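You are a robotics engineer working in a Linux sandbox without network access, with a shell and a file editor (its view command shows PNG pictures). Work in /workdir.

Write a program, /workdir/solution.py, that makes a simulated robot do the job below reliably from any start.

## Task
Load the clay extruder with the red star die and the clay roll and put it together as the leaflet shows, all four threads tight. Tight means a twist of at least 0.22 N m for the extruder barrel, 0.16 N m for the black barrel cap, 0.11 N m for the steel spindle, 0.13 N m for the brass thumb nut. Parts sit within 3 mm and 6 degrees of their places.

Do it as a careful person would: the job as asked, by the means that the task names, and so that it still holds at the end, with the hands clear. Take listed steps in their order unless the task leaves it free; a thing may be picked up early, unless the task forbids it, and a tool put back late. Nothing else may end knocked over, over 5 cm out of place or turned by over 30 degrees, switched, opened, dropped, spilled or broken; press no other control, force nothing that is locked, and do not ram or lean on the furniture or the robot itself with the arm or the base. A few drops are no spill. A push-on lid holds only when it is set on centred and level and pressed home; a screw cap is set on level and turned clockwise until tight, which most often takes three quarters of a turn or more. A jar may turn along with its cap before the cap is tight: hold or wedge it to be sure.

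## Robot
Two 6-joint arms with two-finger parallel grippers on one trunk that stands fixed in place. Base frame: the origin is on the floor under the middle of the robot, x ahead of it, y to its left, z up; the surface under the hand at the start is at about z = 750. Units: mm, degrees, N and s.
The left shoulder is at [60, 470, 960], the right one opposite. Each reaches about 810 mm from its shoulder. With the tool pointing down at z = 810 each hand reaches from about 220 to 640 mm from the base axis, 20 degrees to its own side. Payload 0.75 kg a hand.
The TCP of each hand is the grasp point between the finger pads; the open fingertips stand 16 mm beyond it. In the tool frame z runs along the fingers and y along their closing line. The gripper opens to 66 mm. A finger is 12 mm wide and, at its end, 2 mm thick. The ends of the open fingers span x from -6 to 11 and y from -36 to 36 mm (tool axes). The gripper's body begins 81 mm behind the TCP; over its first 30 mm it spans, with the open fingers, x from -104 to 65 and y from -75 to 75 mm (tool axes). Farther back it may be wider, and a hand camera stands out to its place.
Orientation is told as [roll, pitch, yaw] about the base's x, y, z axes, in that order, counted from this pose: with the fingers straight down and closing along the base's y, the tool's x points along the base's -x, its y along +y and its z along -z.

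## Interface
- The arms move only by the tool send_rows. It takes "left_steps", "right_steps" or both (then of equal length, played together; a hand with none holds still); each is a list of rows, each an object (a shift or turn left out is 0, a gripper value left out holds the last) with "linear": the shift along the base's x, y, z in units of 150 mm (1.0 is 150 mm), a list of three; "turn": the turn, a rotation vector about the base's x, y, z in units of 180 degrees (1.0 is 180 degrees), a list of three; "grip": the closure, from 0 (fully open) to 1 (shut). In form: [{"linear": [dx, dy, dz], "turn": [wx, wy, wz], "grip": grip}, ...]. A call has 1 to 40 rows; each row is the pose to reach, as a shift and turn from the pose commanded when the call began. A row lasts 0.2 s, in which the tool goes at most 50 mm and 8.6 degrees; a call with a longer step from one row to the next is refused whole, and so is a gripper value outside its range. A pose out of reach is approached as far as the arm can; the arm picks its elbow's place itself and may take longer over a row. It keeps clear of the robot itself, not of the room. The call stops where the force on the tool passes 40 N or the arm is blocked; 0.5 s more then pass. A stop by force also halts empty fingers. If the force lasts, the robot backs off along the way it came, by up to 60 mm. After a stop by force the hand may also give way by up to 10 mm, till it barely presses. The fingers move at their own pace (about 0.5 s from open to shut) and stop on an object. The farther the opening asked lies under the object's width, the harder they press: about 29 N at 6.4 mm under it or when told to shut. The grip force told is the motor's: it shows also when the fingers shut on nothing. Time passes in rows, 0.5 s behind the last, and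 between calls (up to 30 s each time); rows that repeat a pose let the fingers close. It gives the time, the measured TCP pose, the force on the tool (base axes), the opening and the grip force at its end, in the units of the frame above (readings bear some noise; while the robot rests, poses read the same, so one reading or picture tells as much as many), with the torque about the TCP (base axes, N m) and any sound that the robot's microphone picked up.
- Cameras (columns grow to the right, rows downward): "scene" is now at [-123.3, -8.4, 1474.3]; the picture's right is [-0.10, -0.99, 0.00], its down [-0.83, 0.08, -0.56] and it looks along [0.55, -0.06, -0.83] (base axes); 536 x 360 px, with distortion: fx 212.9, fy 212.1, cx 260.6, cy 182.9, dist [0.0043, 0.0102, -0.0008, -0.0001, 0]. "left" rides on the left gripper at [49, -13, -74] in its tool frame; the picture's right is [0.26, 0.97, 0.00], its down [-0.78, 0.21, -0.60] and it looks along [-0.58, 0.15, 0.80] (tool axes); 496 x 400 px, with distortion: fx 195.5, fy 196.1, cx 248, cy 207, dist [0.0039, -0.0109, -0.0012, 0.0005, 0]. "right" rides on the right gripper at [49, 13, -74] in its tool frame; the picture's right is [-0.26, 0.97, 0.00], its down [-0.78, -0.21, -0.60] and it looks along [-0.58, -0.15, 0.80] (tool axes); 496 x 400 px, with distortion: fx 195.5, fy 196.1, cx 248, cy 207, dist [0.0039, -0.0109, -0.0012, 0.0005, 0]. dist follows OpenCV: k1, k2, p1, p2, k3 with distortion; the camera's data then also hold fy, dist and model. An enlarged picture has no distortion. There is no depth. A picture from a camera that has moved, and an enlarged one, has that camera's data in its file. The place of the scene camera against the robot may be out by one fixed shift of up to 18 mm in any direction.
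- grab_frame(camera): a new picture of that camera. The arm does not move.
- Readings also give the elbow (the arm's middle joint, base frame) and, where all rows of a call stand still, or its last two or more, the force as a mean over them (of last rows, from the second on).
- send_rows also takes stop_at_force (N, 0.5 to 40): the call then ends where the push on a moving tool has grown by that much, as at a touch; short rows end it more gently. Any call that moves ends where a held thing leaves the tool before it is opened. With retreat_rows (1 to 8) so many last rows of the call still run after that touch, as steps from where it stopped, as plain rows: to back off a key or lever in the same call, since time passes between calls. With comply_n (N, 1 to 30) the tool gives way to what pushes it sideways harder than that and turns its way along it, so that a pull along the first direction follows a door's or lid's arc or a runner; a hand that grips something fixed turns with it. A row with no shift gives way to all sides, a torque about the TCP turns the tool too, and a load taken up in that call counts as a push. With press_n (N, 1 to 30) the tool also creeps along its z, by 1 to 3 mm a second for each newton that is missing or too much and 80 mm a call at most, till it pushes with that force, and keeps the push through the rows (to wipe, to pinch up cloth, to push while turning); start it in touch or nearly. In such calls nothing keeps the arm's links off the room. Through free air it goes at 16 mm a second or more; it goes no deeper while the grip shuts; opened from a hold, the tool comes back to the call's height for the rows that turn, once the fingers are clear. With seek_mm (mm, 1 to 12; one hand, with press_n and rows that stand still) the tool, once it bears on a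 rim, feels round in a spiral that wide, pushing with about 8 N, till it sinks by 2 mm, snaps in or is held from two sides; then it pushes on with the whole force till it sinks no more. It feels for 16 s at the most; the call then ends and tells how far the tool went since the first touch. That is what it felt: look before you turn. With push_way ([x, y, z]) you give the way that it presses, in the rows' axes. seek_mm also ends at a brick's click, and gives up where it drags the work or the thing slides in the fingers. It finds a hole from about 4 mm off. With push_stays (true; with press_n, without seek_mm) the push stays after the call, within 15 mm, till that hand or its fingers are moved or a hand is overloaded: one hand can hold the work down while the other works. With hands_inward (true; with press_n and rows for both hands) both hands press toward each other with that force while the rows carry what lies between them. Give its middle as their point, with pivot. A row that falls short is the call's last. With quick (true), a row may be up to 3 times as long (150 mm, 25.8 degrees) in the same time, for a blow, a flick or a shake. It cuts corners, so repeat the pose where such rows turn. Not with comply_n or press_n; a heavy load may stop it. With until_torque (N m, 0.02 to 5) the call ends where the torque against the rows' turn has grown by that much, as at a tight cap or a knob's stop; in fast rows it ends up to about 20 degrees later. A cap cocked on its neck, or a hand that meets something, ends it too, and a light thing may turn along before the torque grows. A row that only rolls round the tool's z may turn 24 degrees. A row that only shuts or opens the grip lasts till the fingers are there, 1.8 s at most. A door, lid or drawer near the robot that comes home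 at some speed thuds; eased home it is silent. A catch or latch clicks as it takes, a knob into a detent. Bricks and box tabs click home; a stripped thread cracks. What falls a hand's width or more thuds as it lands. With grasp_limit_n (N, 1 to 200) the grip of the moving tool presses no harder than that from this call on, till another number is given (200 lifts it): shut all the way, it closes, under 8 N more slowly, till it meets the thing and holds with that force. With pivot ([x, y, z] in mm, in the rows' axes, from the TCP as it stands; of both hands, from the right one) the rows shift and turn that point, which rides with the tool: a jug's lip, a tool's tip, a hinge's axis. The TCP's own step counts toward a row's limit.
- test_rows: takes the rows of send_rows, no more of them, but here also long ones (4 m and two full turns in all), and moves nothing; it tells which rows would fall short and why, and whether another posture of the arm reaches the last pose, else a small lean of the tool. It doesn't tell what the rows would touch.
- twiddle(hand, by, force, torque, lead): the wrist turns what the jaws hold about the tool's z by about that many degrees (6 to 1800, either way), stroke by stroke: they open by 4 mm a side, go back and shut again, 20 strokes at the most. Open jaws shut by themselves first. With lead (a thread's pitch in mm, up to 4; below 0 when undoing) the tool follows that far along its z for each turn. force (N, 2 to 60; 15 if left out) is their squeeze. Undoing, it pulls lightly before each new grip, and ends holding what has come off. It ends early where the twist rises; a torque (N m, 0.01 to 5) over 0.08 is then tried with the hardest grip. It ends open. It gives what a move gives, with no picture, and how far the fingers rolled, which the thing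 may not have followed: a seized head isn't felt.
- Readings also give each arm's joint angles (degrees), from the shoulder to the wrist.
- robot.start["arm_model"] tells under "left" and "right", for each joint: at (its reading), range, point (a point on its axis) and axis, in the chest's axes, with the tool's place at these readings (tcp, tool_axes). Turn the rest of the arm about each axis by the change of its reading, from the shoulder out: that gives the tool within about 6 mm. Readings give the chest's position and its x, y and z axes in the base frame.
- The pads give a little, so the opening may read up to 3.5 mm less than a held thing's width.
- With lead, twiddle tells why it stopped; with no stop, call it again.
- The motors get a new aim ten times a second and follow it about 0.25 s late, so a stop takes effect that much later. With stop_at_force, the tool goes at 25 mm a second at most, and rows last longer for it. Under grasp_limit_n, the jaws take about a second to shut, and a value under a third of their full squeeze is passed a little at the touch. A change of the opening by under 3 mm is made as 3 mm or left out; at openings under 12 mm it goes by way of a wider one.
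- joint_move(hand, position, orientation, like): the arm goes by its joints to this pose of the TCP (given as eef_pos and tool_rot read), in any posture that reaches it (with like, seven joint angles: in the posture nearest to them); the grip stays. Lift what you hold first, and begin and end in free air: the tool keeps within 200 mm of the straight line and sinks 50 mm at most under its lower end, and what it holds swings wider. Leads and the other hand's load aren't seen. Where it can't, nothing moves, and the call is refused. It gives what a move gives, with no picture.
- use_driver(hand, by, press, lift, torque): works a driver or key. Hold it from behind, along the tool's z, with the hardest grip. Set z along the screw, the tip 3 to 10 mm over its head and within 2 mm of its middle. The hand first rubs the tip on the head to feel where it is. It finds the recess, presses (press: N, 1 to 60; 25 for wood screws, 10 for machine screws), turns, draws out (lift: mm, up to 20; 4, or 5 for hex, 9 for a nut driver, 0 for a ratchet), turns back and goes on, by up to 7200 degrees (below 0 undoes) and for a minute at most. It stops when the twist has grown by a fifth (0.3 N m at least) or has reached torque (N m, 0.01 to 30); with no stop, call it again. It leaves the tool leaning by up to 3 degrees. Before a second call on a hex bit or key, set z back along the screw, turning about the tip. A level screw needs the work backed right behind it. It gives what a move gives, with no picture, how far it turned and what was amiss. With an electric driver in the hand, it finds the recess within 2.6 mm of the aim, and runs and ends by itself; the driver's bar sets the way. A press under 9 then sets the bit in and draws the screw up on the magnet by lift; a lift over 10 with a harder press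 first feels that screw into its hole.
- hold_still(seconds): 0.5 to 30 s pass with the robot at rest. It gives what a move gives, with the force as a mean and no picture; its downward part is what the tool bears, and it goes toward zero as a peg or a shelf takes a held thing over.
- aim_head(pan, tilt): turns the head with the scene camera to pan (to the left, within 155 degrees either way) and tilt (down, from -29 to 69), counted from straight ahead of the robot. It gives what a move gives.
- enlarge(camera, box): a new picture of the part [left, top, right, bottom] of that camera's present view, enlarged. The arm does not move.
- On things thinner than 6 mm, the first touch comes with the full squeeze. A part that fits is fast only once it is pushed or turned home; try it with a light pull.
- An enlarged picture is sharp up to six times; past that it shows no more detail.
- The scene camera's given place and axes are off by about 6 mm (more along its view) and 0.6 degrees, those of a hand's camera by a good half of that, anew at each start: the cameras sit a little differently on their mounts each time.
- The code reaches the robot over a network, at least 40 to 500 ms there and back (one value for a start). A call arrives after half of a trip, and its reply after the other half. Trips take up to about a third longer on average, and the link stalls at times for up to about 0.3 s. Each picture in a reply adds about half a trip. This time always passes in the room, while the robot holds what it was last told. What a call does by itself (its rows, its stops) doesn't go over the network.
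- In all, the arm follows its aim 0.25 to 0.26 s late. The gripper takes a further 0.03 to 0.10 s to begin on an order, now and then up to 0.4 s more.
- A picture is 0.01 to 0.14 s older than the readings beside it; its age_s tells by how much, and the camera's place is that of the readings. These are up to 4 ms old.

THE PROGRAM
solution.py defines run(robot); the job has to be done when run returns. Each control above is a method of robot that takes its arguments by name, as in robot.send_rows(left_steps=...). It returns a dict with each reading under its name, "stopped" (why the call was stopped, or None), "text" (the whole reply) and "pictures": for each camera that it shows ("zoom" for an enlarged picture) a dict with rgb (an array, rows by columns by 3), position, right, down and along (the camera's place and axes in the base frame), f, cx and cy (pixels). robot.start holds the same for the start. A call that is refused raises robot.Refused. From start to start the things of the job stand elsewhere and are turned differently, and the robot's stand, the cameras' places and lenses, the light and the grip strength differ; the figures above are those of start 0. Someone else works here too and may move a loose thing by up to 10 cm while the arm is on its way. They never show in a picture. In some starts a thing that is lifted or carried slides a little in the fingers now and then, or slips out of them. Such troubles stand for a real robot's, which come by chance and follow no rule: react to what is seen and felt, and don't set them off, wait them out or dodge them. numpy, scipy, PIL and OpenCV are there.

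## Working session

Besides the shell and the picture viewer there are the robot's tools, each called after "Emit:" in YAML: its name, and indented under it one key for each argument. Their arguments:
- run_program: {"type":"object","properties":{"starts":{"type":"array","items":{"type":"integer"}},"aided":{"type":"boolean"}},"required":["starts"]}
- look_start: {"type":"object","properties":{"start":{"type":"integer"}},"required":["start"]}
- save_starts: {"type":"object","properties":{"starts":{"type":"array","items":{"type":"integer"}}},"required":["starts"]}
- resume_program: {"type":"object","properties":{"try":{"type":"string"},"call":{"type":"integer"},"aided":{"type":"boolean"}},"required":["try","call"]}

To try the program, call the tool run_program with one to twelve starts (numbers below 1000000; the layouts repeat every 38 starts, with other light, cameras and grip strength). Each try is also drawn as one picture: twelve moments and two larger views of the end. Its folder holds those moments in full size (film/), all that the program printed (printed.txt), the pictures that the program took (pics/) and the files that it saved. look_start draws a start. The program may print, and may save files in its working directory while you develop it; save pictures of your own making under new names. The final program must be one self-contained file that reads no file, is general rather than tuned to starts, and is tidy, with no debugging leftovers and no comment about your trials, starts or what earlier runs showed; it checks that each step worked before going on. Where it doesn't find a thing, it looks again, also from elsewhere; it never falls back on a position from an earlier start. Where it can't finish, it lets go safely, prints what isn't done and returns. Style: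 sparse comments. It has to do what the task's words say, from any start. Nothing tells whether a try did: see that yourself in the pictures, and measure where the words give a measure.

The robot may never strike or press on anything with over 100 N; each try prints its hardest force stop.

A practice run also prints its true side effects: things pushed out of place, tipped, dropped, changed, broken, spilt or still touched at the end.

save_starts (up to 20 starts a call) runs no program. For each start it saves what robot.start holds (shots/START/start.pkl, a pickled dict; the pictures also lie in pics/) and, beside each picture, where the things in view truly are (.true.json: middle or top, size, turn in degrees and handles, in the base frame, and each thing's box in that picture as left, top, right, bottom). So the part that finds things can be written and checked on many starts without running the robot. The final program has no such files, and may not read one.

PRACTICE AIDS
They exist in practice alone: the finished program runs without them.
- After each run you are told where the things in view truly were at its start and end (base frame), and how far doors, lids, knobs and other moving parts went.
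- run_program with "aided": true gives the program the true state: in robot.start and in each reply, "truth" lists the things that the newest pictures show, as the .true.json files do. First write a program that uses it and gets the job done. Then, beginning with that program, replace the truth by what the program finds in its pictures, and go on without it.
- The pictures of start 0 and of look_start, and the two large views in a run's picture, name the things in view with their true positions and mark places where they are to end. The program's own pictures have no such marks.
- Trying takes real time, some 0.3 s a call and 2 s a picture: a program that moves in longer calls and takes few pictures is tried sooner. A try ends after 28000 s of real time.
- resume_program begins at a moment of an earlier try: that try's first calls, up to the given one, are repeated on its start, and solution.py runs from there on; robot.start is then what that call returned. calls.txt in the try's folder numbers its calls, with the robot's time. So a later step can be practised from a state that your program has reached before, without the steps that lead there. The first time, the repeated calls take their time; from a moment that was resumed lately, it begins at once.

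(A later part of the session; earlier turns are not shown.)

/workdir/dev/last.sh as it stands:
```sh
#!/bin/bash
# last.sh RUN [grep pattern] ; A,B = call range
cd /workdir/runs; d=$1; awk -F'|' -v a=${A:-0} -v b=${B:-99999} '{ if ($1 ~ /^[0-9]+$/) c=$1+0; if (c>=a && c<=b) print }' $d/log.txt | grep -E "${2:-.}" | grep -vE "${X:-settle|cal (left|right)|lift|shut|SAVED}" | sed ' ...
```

```bash
cd /workdir/dev; A=560 B=700 X="settle|cal |lift|shut|SAVED|stroke |survey" ./last.sh 034_start5 | cut -c1-120; A=820 X="settle|cal |lift|shut|SAVED|stroke |survey" ./last.sh 034_start5 | cut -c1-120
```

```text
561|827 look v55 spindle 0.8 [0. 0. 0.] [1.7 1.8 -0.1]
563|828 look v56 spindle 0.8 [-0. 0. -1.] [0.3 -0.3 -0.1]
567|832 look v57 handle bar 0.8 [1.1 -0.4 -0.4] [0.3 -0.5 0.1]
569|834 over [-0.8 0.1 26.1] [-0.0 0.2 0.2]
570|835 down 0 [-0.7 0.1 20.5] [-0.0 -0.0 -0.0] [12.8 -16.1 2.8]
571|836 down 0 [-0.4 1.2 10.4] [0.4 0.3 0.1] [0.2 -1.4 2.7]
572|837 down 0 [0.7 -0.0 8.4] [-0.2 -0.2 -0.1] [12.9 -14.9 2.9]
573|838 down 0 [1.1 -0.7 7.3] [-0.3 -0.4 -0.0] [4.2 -3.7 6.]
574|842 down 1 [0.1 -1.1 2.6] [-0.0 -0.0 -0.1] [-7.5 11. -3.9]
575|843 down 0 [0.3 -0.5 -0.4] [0. -0.1 0.0] [0.1 -1.6 3.9]
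578|846 look v58 handle bar 0.8 [0.5 -0.2 0.2] [0.2 0.1 0.1]
579|846 rest [0.2 -0.0 -0.1] 0.4 T(-1,0) z213-225 yaw176 tilt0
584|851 look v59 handle bar 0.8 [0.2 0.3 0.8] [-0.8 0.2 0.3]
588|855 look v60 barrel cap 0.8 [0.1 0. 0.] [-0.6 -1.9 0.3]
590|856 look v61 handle bar 0.6 [-0.1 -0.1 -3.8] [3.9 -3.2 -0.3]
591|856 inspect 0.6 [4.1 -2.9 -0.2] T(0,0) z213-225 yaw176 tilt0
593|858 look v62 handle bar 0.6 [-0. -0.1 0.1] [0.1 0. -0.2]
593|858 perched? 0.6 [0.1 0.0 9.7]
593|858 TROUBLE the handle bar is not seated put_in/inspect Trouble
605|864 plan handle bar 11.4 9.3 left -40 [-23.8 0. 19.4] None
609|871 look v64 handle bar 0.7 [2.1 -2.3 0.9] [-15.3 2.7 -0.6]
612|873 look v65 handle bar 0.6 [2.2 -0. 0.1] [-0.3 -0.6 -0.3]
626|888 look v66 handle bar 0.6 [0.4 0.7 0.8] [-1. 0. 0.4]
626|888 placing 1.4 [51.3 39.8 52.3 -32.1 60.4 54.6]
629|890 look v67 spindle 0.7 [-0. 0. 0.] [-1.5 1.8 -0.1]
631|892 look v68 spindle 0.8 [-0. -0. 1.] [-0.7 0.3 0.1]
635|895 look v69 handle bar 0.6 [-0.9 -3.5 -1.5] [0.9 -5.4 -0.3]
638|898 over [-0.4 -0.4 25.6] [0.2 -0.0 -0.2]
639|899 down 0 [-0.7 -0.3 25.1] [-0.2 -0.3 -0.4] [12.4 -15.4 5.4]
640|903 down 1 [-0.7 0.8 24.3] [-0.1 -0.1 -0.1] [-11.5 15.4 -3.3]
641|908 down 2 [0.1 0.0 23.7] [-0.2 0.2 -0.2] [-11.2 15.3 -2.4]
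642|909 down 0 [-0.3 0.0 23.7] [-0.4 -0.3 -0.2] [13.3 -15.5 5.]
643|913 down 1 [-1.0 -0.1 23.1] [-0.2 0.1 0.0] [-11.8 15.5 -2.1]
644|918 down 2 [-0.5 -1.1 22.7] [-0.1 0. -0.0] [-5.8 7.4 0.8]
645|922 down 3 [0.2 2.1 22.4] [-0.0 0.1 -0.3] [-12.3 15.7 -2.8]
646|927 down 4 [-2.0 1.3 21.2] [0.1 -0. -0.0] [-12.5 16.1 -4.1]
647|928 down 0 [-0.4 0.5 20.1] [-0.2 -0.3 -0.0] [11. -15. 4.6]
648|932 down 1 [-0.7 0.7 19.6] [-0.3 -0.2 -0.1] [-12.6 16. -2.5]
649|933 down 0 [-0.0 0.0 18.8] [-0.3 -0.4 -0.1] [12. -14.1 6.3]
650|937 down 1 [-1.3 0.1 17.9] [-0.1 -0.0 -0.1] [-13.4 15.2 -1.9]
651|938 down 0 [-0.8 0.7 14.2] [0.0 -0.2 -0.0] [11.3 -12.7 2.3]
652|940 down 0 [0.0 0.3 9.2] [-0.1 -0.2 -0.0] [2.3 -4.7 7.5]
653|941 down 0 [-0.4 -0.4 6.3] [-0.1 -0.0 -0.0] [3.1 -4.3 8.1]
654|942 down 0 [-2.5 -1.7 0.7] [0.0 0.1 -0.2] [1. -3.3 4.9]
657|944 look v70 handle bar 0.6 [0.1 0.7 -0.5] [0.4 -4.1 3.6]
658|944 rest [-3.0 -6.4 3.4] 1.3 T(-5,6) z192-288 yaw176 tilt53
 # 660 send_rows ['heard: thud']
663|950 look v71 handle bar 0.5 [0.3 0.2 1.6] [-6.2 -7. -0.]
666|952 look v72 barrel cap 0.7 [-0. -0. -0.] [3.1 -0.1 0.4]
668|954 look v73 handle bar 0.4 [0. 0.1 -0.1] [0.3 -0.5 0.2]
669|954 inspect 0.4 [0.3 -0.5 0.1] T(-118,84) z0-12 yaw-51 tilt0
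671|955 look v74 handle bar 0.4 [-0. -0.2 0.1] [0.6 -0.2 0.2]
671|955 perched? 0.4 [0.6 -0.1 10.2]
681|958 plan thumb nut 9.5 5.1 right -52 [-7.4 0. 18.7] None
685|967 look v76 thumb nut 0.8 [-0. -0. -0.] [0.4 1.1 0.5]
696|978 look v77 thumb nut 1.0 [-0.2 -0.2 0.] [-1.1 -0.4 0.6]
696|978 placing 2.3 [40.7 41.0 51.3 25.1 40.7 -32.8]
827|1273 over [-4.6 -1.6 4.9] [-0.2 0.2 -0.2]
828|1274 down 0 [-4.1 -2.4 3.6] [-0.5 -0.0 -0.0] [-19.5 17.3 12.5]
829|1278 down 1 [5.5 1.9 2.7] [0.1 -0.3 -0.6] [-5.8 10.7 3.9]
830|1279 down 0 [4.6 -0.9 1.6] [-0.0 -0.7 -0.7] [-2.6 2.4 4.7]
831|1283 down 1 [4.3 -0.5 0.9] [0.0 -0.4 -0.6] [-6.2 9.8 3.4]
832|1287 slide [-0.5 2.2 12.8] [-7.9 11.1 4.3]
835|1289 look v88 catch slide 0.6 [-0.8 0.2 0.] [-0.9 -0.3 0.1]
836|1289 rest [14.4 -0.7 1.9] 0.8 T(6,-3) z13-42 yaw-95 tilt6
841|1294 look v89 catch slide 0.5 [0.7 -0.8 -2.9] [11.8 -0.2 0.8]
844|1297 look v90 stand 0.6 [0.1 0. 1.2] [0.2 0.6 0.6]
846|1299 look v91 catch slide 0.3 [0.2 0. -0.6] [-0.4 0.3 0.1]
847|1299 inspect 0.3 [-0.4 0.3 0.0] T(7,-3) z12-39 yaw-96 tilt6
857|1304 fallen? catch slide 0.21
866|1304 END unseen T(0,0) z62-155 yaw96 tilt0 unseen unseen T(0,0) z143-183 yaw-54 tilt0 T(0,0) z165-236 yaw-93 tilt0 T
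```

```bash
cd /workdir; ls dev dev/src; wc -l dev/src/*
```

```text
dev:
an4.py
base0.py
bench.py
build.py
crops.py
det.py
dev.py
ds.py
dv.py
ed.py
exp.py
exp2.py
exp3.py
fit0.py
hooks.py
kin.py
ksim.py
last.sh
lib.py
loc0.py
meas.py
mont.py
ortho0.py
par.sh
pic.sh
rl.py
s000.pkl
s001.pkl
s002.pkl
s003.pkl
s004.pkl
s005.pkl
s006.pkl
s007.pkl
s008.pkl
s009.pkl
s010.pkl
s011.pkl
s012.pkl
sim.py
src
src_v1
src_v2
src_v3
t1.py
t10.py
t11.py
t12.py
t13.py
t14.py
t15.py
t2.py
t3.py
t4.py
t5.py
t6.py
t7.py
t8.py
t9.py
v000_survey.jpg
v001_survey.jpg
v002_survey.jpg
v003_survey.jpg
v004_survey.jpg
v005_survey.jpg
v006_survey.jpg
v007_survey.jpg
v008_survey.jpg
v009_survey.jpg
v010_survey.jpg
v011_survey.jpg
v012_survey.jpg

dev/src:
00_core.py
10_robot.py
20_board.py
30_shapes.py
40_parts.py
50_room.py
60_survey.py
70_hands.py
80_job.py
   160 dev/src/00_core.py
   313 dev/src/10_robot.py
   184 dev/src/20_board.py
   217 dev/src/30_shapes.py
    81 dev/src/40_parts.py
   156 dev/src/50_room.py
   155 dev/src/60_survey.py
   395 dev/src/70_hands.py
   406 dev/src/80_job.py
  2067 total
```

```bash
cd /workdir/dev; cat src/00_core.py src/10_robot.py src/20_board.py
```

```text
"""Loads and assembles the clay extruder. Lengths are in mm, angles in degrees."""
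import contextlib
import copy
import itertools

import cv2
import numpy as np
from scipy.ndimage import gaussian_filter1d
from scipy.optimize import least_squares
from scipy.sparse.csgraph import dijkstra
from scipy.spatial import ConvexHull
from scipy.spatial.transform import Rotation

TABLE_Z, BOARD_Z = 750.0, 760.0
BOARD_HALF = np.array([160.0, 400.0])
UP = np.array([0.0, 0.0, 1.0])


class Trouble(Exception):
    """A step did not work."""


def retrying(action, arguments):
    """Calls the action with one argument after the other till it works."""
    for argument in arguments:
        try:
            return action(argument)
        except (Trouble, ValueError, IndexError) as trouble:
            note("TROUBLE", trouble)
            last = trouble
    raise Trouble(last)


def first(pair):
    return pair[0]


# ---------------------------------------------------------------- geometry

def pose(at=(0, 0, 0), turn=(0, 0, 0)):
    T = np.eye(4)
    T[:3, :3] = cv2.Rodrigues(np.radians(np.array(turn, float)))[0]
    T[:3, 3] = at
    return T


def shift(x=0.0, y=0.0, z=0.0):
    return pose((x, y, z))


def spin(axis, angle):
    """Turn about the x (0), y (1) or z (2) axis; the angle may be an array."""
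    a = np.radians(angle)
    T = np.zeros(np.shape(a) + (4, 4))
    i, j = (axis + 1) % 3, (axis + 2) % 3
    T[..., 3, 3] = T[..., axis, axis] = 1
    T[..., i, i] = T[..., j, j] = np.cos(a)
    T[..., j, i] = np.sin(a)
    T[..., i, j] = -np.sin(a)
    return T


def inv(T):
    return np.linalg.inv(T)


def carry(T, points):
    return np.asarray(points, float) @ T[:3, :3].T + T[:3, 3]


def turn_between(A, B):
    return Rotation.from_matrix(B[:3, :3] @ A[:3, :3].T).as_rotvec(degrees=True)


def nudged(T, by=(0, 0, 0), turn=(0, 0, 0), about=None):
    """T turned about a point (its own origin by default) and shifted, in base axes."""
    about = T[:3, 3] if about is None else np.asarray(about, float)
    return pose(about + by, turn) @ pose(-about) @ T


def norm(v):
    return np.linalg.norm(v, axis=-1)


def unit(v):
    return v / np.maximum(norm(v), 1e-9)[..., None]


def wrap(angle, period=360.0):
    return (angle + period / 2) % period - period / 2


def angle_between(a, b):
    return np.degrees(np.arccos(np.clip(np.sum(unit(a) * unit(b), -1), -1, 1)))


def turn_onto(a, b):
    return unit(np.cross(a, b)) * angle_between(a, b)


def heading(v):
    return np.degrees(np.arctan2(v[1], v[0]))


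# ---------------------------------------------------------------- arm kinematics

TOOL_DOWN = spin(1, 180.0)
UPPER, CRANK, FOREARM, HAND = 300.0, 60.0, 300.0, 199.6
JOINT_LOW = np.array([-175.0, -104, 2, -175, -105, -175])
JOINT_HIGH = np.array([175.0, 70, 178, 175, 126, 175])


def shoulder(side):
    return np.array([60.0, 470.0 * side, 960.0])


def links(side, q):
    """Frames at the shoulder, elbow, wrist and TCP."""
    q = np.moveaxis(np.asarray(q, float), -1, 0)
    upper = pose(shoulder(side)) @ spin(2, -side * q[0]) @ spin(1, q[1])
    elbow = upper @ shift(CRANK, 0, UPPER) @ spin(1, q[2])
    wrist = elbow @ shift(z=FOREARM) @ spin(2, -side * q[3]) @ spin(1, q[4])
    return upper, elbow, wrist, wrist @ spin(2, -side * q[5]) @ shift(z=HAND)


def forward(side, q):
    return links(side, q)[3]


def inverse(side, T):
    """Both wrist postures for each pose, shape (..., 2, 6); NaN where out of reach."""
    d = T[..., :3, 3] - HAND * T[..., :3, 2] - shoulder(side)
    upper, crank = np.hypot(CRANK, UPPER), np.degrees(np.arctan2(CRANK, UPPER))
    cos = (norm(d) ** 2 - upper ** 2 - FOREARM ** 2) / (2 * upper * FOREARM)
    bend = np.arccos(np.clip(cos, -1, 1))
    swing = np.degrees(np.arctan2(d[..., 1], d[..., 0]))
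    lean = np.degrees(np.arctan2(norm(d[..., :2]), d[..., 2])
                      - np.arctan2(FOREARM * np.sin(bend), upper + FOREARM * np.cos(bend)))
    bend = np.degrees(bend)
    M = spin(1, -lean - bend) @ spin(2, -swing) @ T
    roll = np.degrees(np.arctan2(M[..., 1, 2], M[..., 0, 2]))
    pitch = np.degrees(np.arccos(np.clip(M[..., 2, 2], -1, 1)))
    twist = np.degrees(np.arctan2(M[..., 2, 1], -M[..., 2, 0]))
    q = np.stack([np.stack([-side * swing, lean - crank, bend + crank, wrap(-side * roll + flip),
                            sign * pitch, wrap(-side * twist + flip)], -1)
                  for sign, flip in ((1, 0), (-1, 180))], -2)
    return np.where((np.abs(cos) <= 1)[..., None, None], q, np.nan)


def nearest_posture(side, T, near):
    both = near + wrap(inverse(side, T) - near)
    return both[np.argmin(np.abs(both - near).sum(-1))]


def droop(side, q):
    """How far the joints give under the arm's own weight."""
    _, elbow, wrist, tool = links(side, q)
    out = unit((wrist[:3, 3] - shoulder(side)) * [1, 1, 0])
    e, w, t = ((T[:3, 3] - shoulder(side)) @ out for T in (elbow, wrist, tool @ shift(z=-120)))
    return np.array([0, 1.33 * (e + t) + 0.7 * w, 0.66 * (w - e) + 1.25 * (t - e), 0, 0, 0]) / 1000


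# ---------------------------------------------------------------- robot

class Link:
    """Passes calls to the robot and keeps the newest readings."""

    def __init__(self, robot):
        self.robot = robot
        self.state = dict(robot.start)

    def call(self, name, **arguments):
        try:
            reply = getattr(self.robot, name)(**arguments)
        except self.robot.Refused as refusal:
            raise Trouble(f"{name} was refused: {refusal}") from refusal
        self.state.update(reply)
        return reply

    def shoot(self, camera, box=None):
        if box is None:
            return self.call("grab_frame", camera=camera)["pictures"][camera]
        return self.call("enlarge", camera=camera, box=[int(v) for v in box])["pictures"]["zoom"]


class View:
    """A picture with its lens and its place."""

    def __init__(self, shot):
        self.rgb = np.ascontiguousarray(shot["rgb"][..., :3])
        self.size = np.array(self.rgb.shape[1::-1])
        self.focal = np.array([shot["f"], shot.get("fy", shot["f"])], float)
        self.centre = np.array([shot["cx"], shot["cy"]], float)
        self.dist = shot.get("dist")
        u, _, v = np.linalg.svd(np.stack([shot["right"], shot["down"], shot["along"]], 1))
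        self.told = pose(shot["position"])
        self.told[:3, :3] = u @ v
        self.pose = self.told

    @property
    def eye(self):
        return self.pose[:3, 3]

    def project(self, points):
        d = (np.asarray(points, float) - self.eye) @ self.pose[:3, :3]
        xy = d[..., :2] / np.maximum(d[..., 2:], 1e-3)
        if self.dist is not None:
            k1, k2, p1, p2, k3 = self.dist
            x, y = np.moveaxis(np.clip(xy, -3, 3), -1, 0)
            r = x * x + y * y
            gain = r * (k1 + r * (k2 + r * k3))
            bent = np.stack([x * gain + 2 * p1 * x * y + p2 * (r + 2 * x * x),
                             y * gain + 2 * p2 * x * y + p1 * (r + 2 * y * y)], -1)
            xy = xy + bent * (r < 4)[..., None]
        return xy * self.focal + self.centre

    def ray(self, uv):
        """The way that a pixel looks, leaving distortion aside."""
        return self.pose[:3, :3] @ np.r_[(uv - self.centre) / self.focal, 1]

    def margin(self, uv):
        return np.minimum(uv, self.size - 1 - uv).min(-1)

    def sample(self, uv, image=None):
        grid = np.clip(uv, -9, 9999).astype(np.float32)
        image = self.rgb if image is None else image
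        return cv2.remap(image, grid[..., 0], grid[..., 1], cv2.INTER_LINEAR, borderMode=cv2.BORDER_REPLICATE)


class Camera:
    """Wide and enlarged pictures of one camera."""

    def __init__(self, link, name):
        self.link, self.name = link, name
        self.lens = View(link.robot.start["pictures"][name])

    def wide(self):
        self.lens = View(self.link.shoot(self.name))
        self.lens.pose = self.camera_now()
        return copy.copy(self.lens)

    def close_up(self, points, most=6.0):
        """An enlarged picture that takes in these points, or None if they are out of view."""
        self.lens.pose = self.camera_now()
        uv, size = self.lens.project(points), self.lens.size
        low, high = np.clip(uv.min(0), 0, size), np.clip(uv.max(0), 0, size)
        if (high - low).min() < 2:
            return None
        half = size / 2 * np.clip(((high - low) / size).max(), 1 / most, 0.8)
        middle = np.clip((low + high) / 2, half, size - half)
        view = View(self.link.shoot(self.name, np.r_[middle - half, middle + half]))
        view.pose = self.camera_now()
        return view


class Head(Camera):
    def __init__(self, link):
        super().__init__(link, "scene")
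        self.correction = np.eye(4)

    def camera_now(self):
        return self.correction @ self.lens.told


class Arm(Camera):
    """One arm with its camera. Poses and joint angles are true ones: the readings plus fitted errors."""

    LEAST_STEP = np.array([0.04, 0.06, 0.08, 0.03, 0.03, 0.1])
    FRICTION = np.array([0.25, 0.27, 0.17, 0.08, 0.08, 0.15])
    ERROR_SPREAD = np.array([2, 1, 1, 4, 4, 4, 0.4, 0.4, 0.4, 4, 4, 4, 12, 12, 5, 0.8])
    OPEN = 66.0

    def __init__(self, link, name):
        super().__init__(link, name)
        self.side = 1 if name == "left" else -1
        self.mount = inv(self.told_pose()) @ self.lens.told
        self.errors = np.zeros(16)
        self.sightings = []
        self.slack, self.bias = np.zeros(6), np.zeros(6)
        self.aim = self.told_pose()
        self.held = None
        self.home = inverse(self.side, shift(300, 470 * self.side, 1040) @ TOOL_DOWN)[0]
        self.trail = [self.home]

    def reading(self, what):
        return np.array(self.link.state[f"{self.name}_{what}"], float)

    def told_pose(self):
        T = pose(self.reading("eef_pos"))
        T[:3, :3] = Rotation.from_euler("xyz", self.reading("tool_rot"), degrees=True).as_matrix()
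        return T @ TOOL_DOWN

    def told_joints(self):
        near = np.delete(self.reading("joint angles"), 2)
        q = nearest_posture(self.side, self.told_pose(), near)
        return near if np.isnan(q).any() else q

    @property
    def joints(self):
        return self.told_joints() + self.errors[:6]

    @property
    def tool(self):
        return self.tool_at(self.joints)

    @property
    def width(self):
        return float(self.reading("gripper_width"))

    @property
    def parked(self):
        return np.abs(self.joints - self.home).max() < 8

    @property
    def carried(self):
        """The pose of what the hand holds."""
        return self.tool @ inv(self.held.tool)

    def load(self):
        """Points of what the hand holds, in the tool frame."""
        if self.held is None:
            return None
        shape = self.held.kind.shape
        return carry(inv(self.held.tool), np.r_[shape.corners, shape.edges[::4, :3]])

    def base(self, errors=None):
        errors = self.errors if errors is None else errors
        return nudged(np.eye(4), errors[12:15], (0, 0, errors[15]), about=shoulder(self.side))

    def tool_at(self, q):
        return self.base() @ forward(self.side, q)

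    def postures(self, T):
        return inverse(self.side, inv(self.base()) @ T)

    def posture_near(self, T, near):
        return nearest_posture(self.side, inv(self.base()) @ T, near)

    def camera_at(self, told_joints, errors):
        tool = self.base(errors) @ forward(self.side, told_joints + errors[:6])
        return tool @ nudged(self.mount, errors[9:12], errors[6:9])

    def camera_now(self):
        return self.camera_at(self.told_joints(), self.errors)

    def learn(self, seen, weight):
        """Fits joint offsets, camera mount and base shift to the places where the camera found itself."""
        self.sightings.append((self.told_joints(), seen, weight))
        joints, places, weights = (np.array(column) for column in zip(*self.sightings))

        def misfit(errors):
            T = self.camera_at(joints, errors)
            turn = Rotation.from_matrix(places[:, :3, :3] @ T[:, :3, :3].transpose(0, 2, 1))
            gap = np.c_[turn.as_rotvec(degrees=True), places[:, :3, 3] - T[:, :3, 3]]
            return np.r_[np.einsum("nij,nj->ni", weights, gap).ravel(), errors / self.ERROR_SPREAD]

        self.errors = least_squares(misfit, self.errors, loss="soft_l1", f_scale=2.0).x

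    def command(self, told, slack):
        """The joint commands under which the arm rests there, each joint led by its friction."""
        sag = droop(self.side, told)
        return told - sag + (self.FRICTION + 0.37 * np.abs(sag)) * slack + self.bias

    def strain(self):
        """How far each joint's command lies beyond the one that would just hold it where it is."""
        told = self.told_joints()
        return np.nan_to_num(nearest_posture(self.side, self.aim, told) - self.command(told, self.slack))

    def follow(self, path, **options):
        """Plays joint waypoints; a plain number among them is an opening for the fingers."""
        at, slack, last = self.told_joints(), np.zeros(6), self.aim
        rows = []
        for q in path:
            if np.isscalar(q):
                rows += [(last, {"grip": float(np.clip(1 - q / self.OPEN, 0, 1))})] * 2
                continue
            q = q - self.errors[:6]
            moves = np.abs(q - at) > self.LEAST_STEP
            slack, at = np.where(moves, np.sign(q - at), slack), np.where(moves, q, at)
            T = forward(self.side, self.command(at, slack))
            gap, turn = T[:3, 3] - last[:3, 3], turn_between(last, T)
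            count = int(max(norm(gap) / 45, norm(turn) / 8.4)) + 1
            rows += [(nudged(last, gap * k / count, turn * k / count), {}) for k in range(1, count + 1)]
            last, self.slack = T, slack
        for batch in np.array_split(np.arange(len(rows)), (len(rows) + 39) // 40):
            origin, self.aim = self.aim, rows[batch[-1]][0]
            steps = [{"linear": list((T[:3, 3] - origin[:3, 3]) / 150), "turn": list(turn_between(origin, T) / 180), **grip}
                     for T, grip in (rows[k] for k in batch)]
            self.check(self.link.call("send_rows", **{f"{self.name}_steps": steps}, **options))

    def check(self, reply):
        if reply["stopped"]:
            self.aim, self.slack = forward(self.side, self.command(self.told_joints(), 0)), np.zeros(6)
            raise Trouble(f"the {self.name} arm: {reply['stopped']}")

    def relax(self):
        """Stops pushing on whatever the hand touches."""
        self.follow([self.joints] * 2)

    def line_path(self, T, q, step, about=None):
        """Joint waypoints that carry a point of the tool straight to where pose T puts it."""
        here = self.tool_at(q)
        about = np.zeros(3) if about is None else about
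        start = carry(here, about)
        gap, turn = carry(T, about) - start, turn_between(here, T)
        count = int(np.ceil(max(norm(gap) / step, norm(turn) / 5, 1)))
        path = []
        for part in np.arange(1, count + 1) / count:
            q = self.posture_near(nudged(here, gap * part, turn * part, start), q)
            if np.isnan(q).any():
                raise Trouble(f"the {self.name} arm cannot reach that far")
            path.append(q)
        return path

    def line(self, T, step=20.0):
        self.follow(self.line_path(T, self.joints, step))

    def settle(self, T, within, tip=(0, 0, 0), upright=0.2):
        """Brings a point of the tool to its place by as few joints as will do; the height counts less."""
        scale = np.diag([1, 1, upright])
        for _ in range(5):
            q = self.joints

            def gap(joints):
                now = self.tool_at(joints)
                return np.r_[scale @ (carry(T, tip) - carry(now, tip)), 0.7 * turn_between(now, T)]

            left = gap(q)
            if norm(left) < within:
                break
            J = np.array([left - gap(q + 0.1 * d) for d in np.eye(6)]).T / 0.1
            for free in ([3, 4, 5], [0, 3, 4, 5], [0, 2, 3, 4, 5], [0, 1, 2, 3, 4, 5]):
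                A = J[:, free]
                step = np.zeros(6)
                step[free] = np.linalg.solve(A.T @ A + 0.01 * np.eye(len(free)), A.T @ left)
                if norm(left - J @ step) < 0.7 * within:
                    break
            count = int(np.ceil(max(norm(left[:3]) / 15, norm(left[3:]) / 3)))
            path = [q + step * k / count for k in range(1, count + 1)]
            self.follow(path + path[-1:])
            note("   settle", left[:3], step, self.joints - q, self.bias)
            self.bias = np.clip(self.bias + 0.3 * self.strain() * np.abs(self.slack), -0.8, 0.8)
        return norm(scale @ (carry(T, tip) - carry(self.tool, tip)))

    def swing(self, q, halvings=4):
        """Goes to a posture by the joints, in pieces if need be."""
        start, told = self.told_joints(), q - self.errors[:6]
        where = forward(self.side, np.linspace(start, told, 13))[:, :3, 3]
        bulge = norm(where - np.linspace(where[0], where[-1], 13)).max()
        if not halvings or (bulge < 170 and where[:, 2].min() > where[[0, -1], 2].min() - 35):
            slack = np.where(np.abs(told - start) > 0.5, np.sign(told - start), 0)
            self.bias *= 0.7
            T = forward(self.side, self.command(told, slack)) @ TOOL_DOWN
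            try:
                reply = self.link.call(
                    "joint_move", hand=self.name, position=list(T[:3, 3]), like=list(np.insert(told, 2, 0.0)),
                    orientation=list(Rotation.from_matrix(T[:3, :3]).as_euler("xyz", degrees=True)))
            except Trouble:
                if not halvings:
                    raise
            else:
                self.slack, self.aim = slack, T @ TOOL_DOWN
                return self.check(reply)
        between = (self.joints + q) / 2
        between[4] = np.copysign(max(abs(between[4]), 8), between[4])
        self.swing(between, halvings - 1)
        self.swing(q, halvings - 1)

    def grip(self, width, **options):
        self.follow([width], **options)

    def rest(self, seconds=0.5):
        return self.link.call("hold_still", seconds=seconds)


# ---------------------------------------------------------------- the board as a map

def tones(rgb):
    """Log brightness of green, and the log ratios red/green and green/blue."""
    log = np.log(rgb.astype(np.float32) + 8)
    return log[..., 1], log[..., 0] - log[..., 1], log[..., 1] - log[..., 2]


def woody(rgb):
    light, red, yellow = tones(cv2.GaussianBlur(rgb, (0, 0), 0.8))
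    return ((light > 3.8) & (red > 0.07) & (red < 0.5) & (yellow > 0.12) & (yellow < 0.75)
            & (red < 1.1 * yellow + 0.05) & (red > 0.3 * yellow))


def erode(mask, size):
    return cv2.erode(mask.astype(np.uint8), np.ones((size, size), np.uint8)) > 0


def masked_blur(image, mask, sigma):
    mask = mask.astype(np.float32)
    return cv2.GaussianBlur(image * mask, (0, 0), sigma) / np.maximum(cv2.GaussianBlur(mask, (0, 0), sigma), 1e-3)


def grain(image, mask, sigma):
    """Band-passed texture of even contrast."""
    band = masked_blur(image, mask, sigma) - masked_blur(image, mask, 3 * sigma)
    weight = cv2.blur(mask.astype(np.float32), (31, 31))
    power = cv2.blur(band * band * mask, (31, 31)) / np.maximum(weight, 1e-3)
    return band / (np.sqrt(np.maximum(power, 0)) + 0.003)


def plane_grid(half, step, z):
    x, y = np.meshgrid(np.arange(-half[0], half[0] + 1e-6, step), np.arange(-half[1], half[1] + 1e-6, step),
                       indexing="ij")
    return np.stack([x, y, np.full_like(x, z)], -1)


class Board:
    """Finds the board, fixes the scene camera by its edges and keeps a top view of its grain."""

    CELL = 1.25

    def __init__(self, head):
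        self.frame = self.find(head.wide())
        self.tiles = self.tiles_of(head)
        self.fit_edges(head)
        local = plane_grid(BOARD_HALF + 50, self.CELL, 0.0)
        self.grid = carry(self.frame, local)
        self.top = np.zeros(local.shape, np.uint8)
        best = np.zeros(local.shape[:2])
        for tile in self.tiles:
            uv = tile.project(self.grid)
            better = tile.margin(uv) > best
            self.top[better], best[better] = tile.sample(uv)[better], tile.margin(uv)[better]
        self.bare = erode(woody(self.top) & (np.abs(local[..., :2]) < BOARD_HALF).all(-1), 3)

    def colour(self, view):
        seen = view.sample(view.project(self.grid[::4, ::4]))
        wood = woody(seen) & self.bare[::4, ::4]
        return np.median(seen[wood] if wood.sum() > 50 else self.top[self.bare], 0)

    def tiles_of(self, camera, wide=False):
        """Enlarged pictures of the board, or of the table round it too."""
        corners = block_corners(-130, 130, -143, 143, 0, 0)
        spots = itertools.product((-95, 95, 285)[:2 + wide], (-330, -110, 110, 330, -550, 550)[:4 + 2 * wide])
        tiles = [camera.close_up(carry(self.frame, corners + [x, y, 0])) for x, y in spots]
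        return [tile for tile in tiles if tile is not None]

    @staticmethod
    def find(view):
        best = (0.0, None)
        for yaw in np.arange(-20, 20.1, 1.0):
            frame = pose((480, 0, BOARD_Z), (0, 0, yaw))
            grid = carry(frame, plane_grid((380, 720), 4.0, 0.0))
            uv = view.project(grid)
            wood = (woody(view.sample(uv)) & (view.margin(uv) > 0)).astype(np.float32)
            inner, outer = (cv2.blur(wood, size, borderType=cv2.BORDER_CONSTANT) for size in ((201, 81), (211, 91)))
            score = 2 * inner - outer * 211 * 91 / (201 * 81)
            if score.max() > best[0]:
                best = (score.max(), pose(grid[np.unravel_index(score.argmax(), score.shape)], (0, 0, yaw)))
        if best[0] < 0.45:
            raise Trouble("the board is not to be seen")
        return best[1]

    def fit_edges(self, head):
        along = np.linspace(-0.97, 0.97, 100)
        local, outward = [], []
        for axis, sign in itertools.product((0, 1), (-1, 1)):
            normal = sign * np.eye(3)[axis]
            local += [normal * BOARD_HALF[axis] + np.eye(3)[1 - axis] * BOARD_HALF[1 - axis] * t for t in along]
            outward += [normal] * len(along)
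        points, outward = carry(self.frame, local), np.array(outward) @ self.frame[:3, :3].T
        for reach in (25.0, 6.0, 2.0):
            offsets = np.arange(-reach - 2, reach + 2, 0.2)
            found = []
            for tile in self.tiles:
                uv = tile.project(points[:, None] + outward[:, None] * offsets[:, None])
                seen = (tile.margin(uv) > 2).all(1)
                if seen.any():
                    rgb = tile.sample(uv[seen], tile.rgb.astype(np.float32))
                    fall = -gaussian_filter1d(rgb[..., 0] - 0.5 * rgb[..., 2], 2.5, axis=1, order=1)
                    offset = offsets[fall[:, 6:-6].argmax(1) + 6]
                    found.append(np.c_[points[seen] + outward[seen] * offset[:, None], points[seen], outward[seen]])
            found = np.concatenate(found)
            eye = self.tiles[0].eye

            def misfit(x):
                rays = (found[:, :3] - eye) @ pose(turn=x[:3])[:3, :3].T
                hits = eye + x[3:] + rays * (BOARD_Z - eye[2] - x[5]) / rays[:, 2:]
                return np.r_[np.sum((hits - found[:, 3:6]) * found[:, 6:], 1), x * 0.002]

            fit = least_squares(misfit, np.zeros(6), loss="cauchy", f_scale=reach / 10)
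            head.correction = nudged(head.correction, fit.x[3:], fit.x[:3], about=eye)
            for tile in self.tiles:
                tile.pose = head.camera_now()
        if np.median(np.abs(fit.fun)) > 0.6:
            raise Trouble("the board's edges do not fit")

    def ground_steps(self, field, points, mask, eye, cell):
        """How the field's values at the ground points change as the camera turns and shifts."""
        slope = np.stack([g[mask] / cell for g in np.gradient(field)], 1) @ self.frame[:2, :2].T
        rays = points[mask] - eye
        slope = np.c_[slope, -np.sum(slope * rays[:, :2], 1) / rays[:, 2]]
        return np.c_[np.cross(rays, slope) * np.pi / 180, slope]

    def pull_by_colour(self, view):
        points = self.grid[::3, ::3]
        wanted = tones(cv2.GaussianBlur(self.top, (0, 0), 1.5)[::3, ::3])[1:]
        lit = erode(cv2.GaussianBlur(view.rgb, (0, 0), 1).max(2) > 75, 5).astype(np.uint8)
        for sigma in (8, 8, 6, 6, 4, 4, 3, 3, 2, 2, 2):
            uv = view.project(points)
            mask = (view.margin(uv) > 2) & (view.sample(uv, lit) > 0)
            mask &= norm(points - view.eye) < 3 * (view.eye[2] - BOARD_Z)
            if mask.sum() < 300:
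                return
            J, r = [], []
            for seen, known in zip(tones(view.sample(uv))[1:], wanted):
                seen, known = masked_blur(seen, mask, sigma), masked_blur(known, mask, sigma)
                J.append(self.ground_steps((seen + known) / 2, points, mask, view.eye, 3 * self.CELL))
                r.append((seen - known)[mask] - np.median((seen - known)[mask]))
            J, r = np.concatenate(J), np.concatenate(r)
            weighted = J / (1 + (r / 0.06) ** 2)[:, None]
            H = weighted.T @ J
            H += np.diag([0, 0, 0, 1, 1, 1]) * 0.3 * np.trace(H[3:, 3:]) + 1e-9 * np.eye(6)
            x = np.linalg.solve(H, weighted.T @ r)
            view.pose = nudged(view.pose, x[3:], x[:3])

    def locate(self, view, rough):
        """Where a hand camera is, by the board's grain: (pose, weight matrix), or None."""
        guess = view.pose
        if rough:
            self.pull_by_colour(view)
        light = np.log(view.rgb.astype(np.float32).sum(2) + 10)
        known_light = np.log(self.top.astype(np.float32).sum(2) + 10)
        wood = erode(woody(view.rgb), 5).astype(np.uint8)
        near = norm(self.grid - view.eye) < min(450, 3.5 * (view.eye[2] - BOARD_Z))
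        match, H = 0.0, None
        if near.sum() > 4000:
            rows, columns = (slice(index.min(), index.max() + 1) for index in np.nonzero(near))
            points = self.grid[rows, columns]
            for sigma, rounds in ((2.2, 7 if rough else 3), (1.1, 6)):
                uv = view.project(points)
                mask = (view.margin(uv) > 3) & (view.sample(uv, wood) > 0) & (self.bare & near)[rows, columns]
                core = erode(mask, 5)
                if core.sum() < 3000:
                    match = 0.0
                    break
                known = grain(known_light[rows, columns], mask, sigma)
                for _ in range(rounds):
                    seen = grain(view.sample(view.project(points), light), mask, sigma)
                    J = self.ground_steps((seen + known) / 2, points, core, view.eye, self.CELL)
                    r = (seen - known)[core]
                    weighted = J / (1 + (r / 0.6) ** 2)[:, None]
                    H = weighted.T @ J + 1e-6 * np.eye(6)
                    x = 1.5 * np.linalg.solve(H, weighted.T @ r)
                    view.pose = nudged(view.pose, x[3:], x[:3])
                match = np.corrcoef(seen[core], known[core])[0, 1]
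        found, view.pose = view.pose, guess
        if not match > 0.6:
            return None
        spread = 12 * np.linalg.inv(H) + np.diag([0.04, 0.04, 0.04, 0.15, 0.15, 0.15]) ** 2
        return found, np.linalg.cholesky(np.linalg.inv(spread)).T
```

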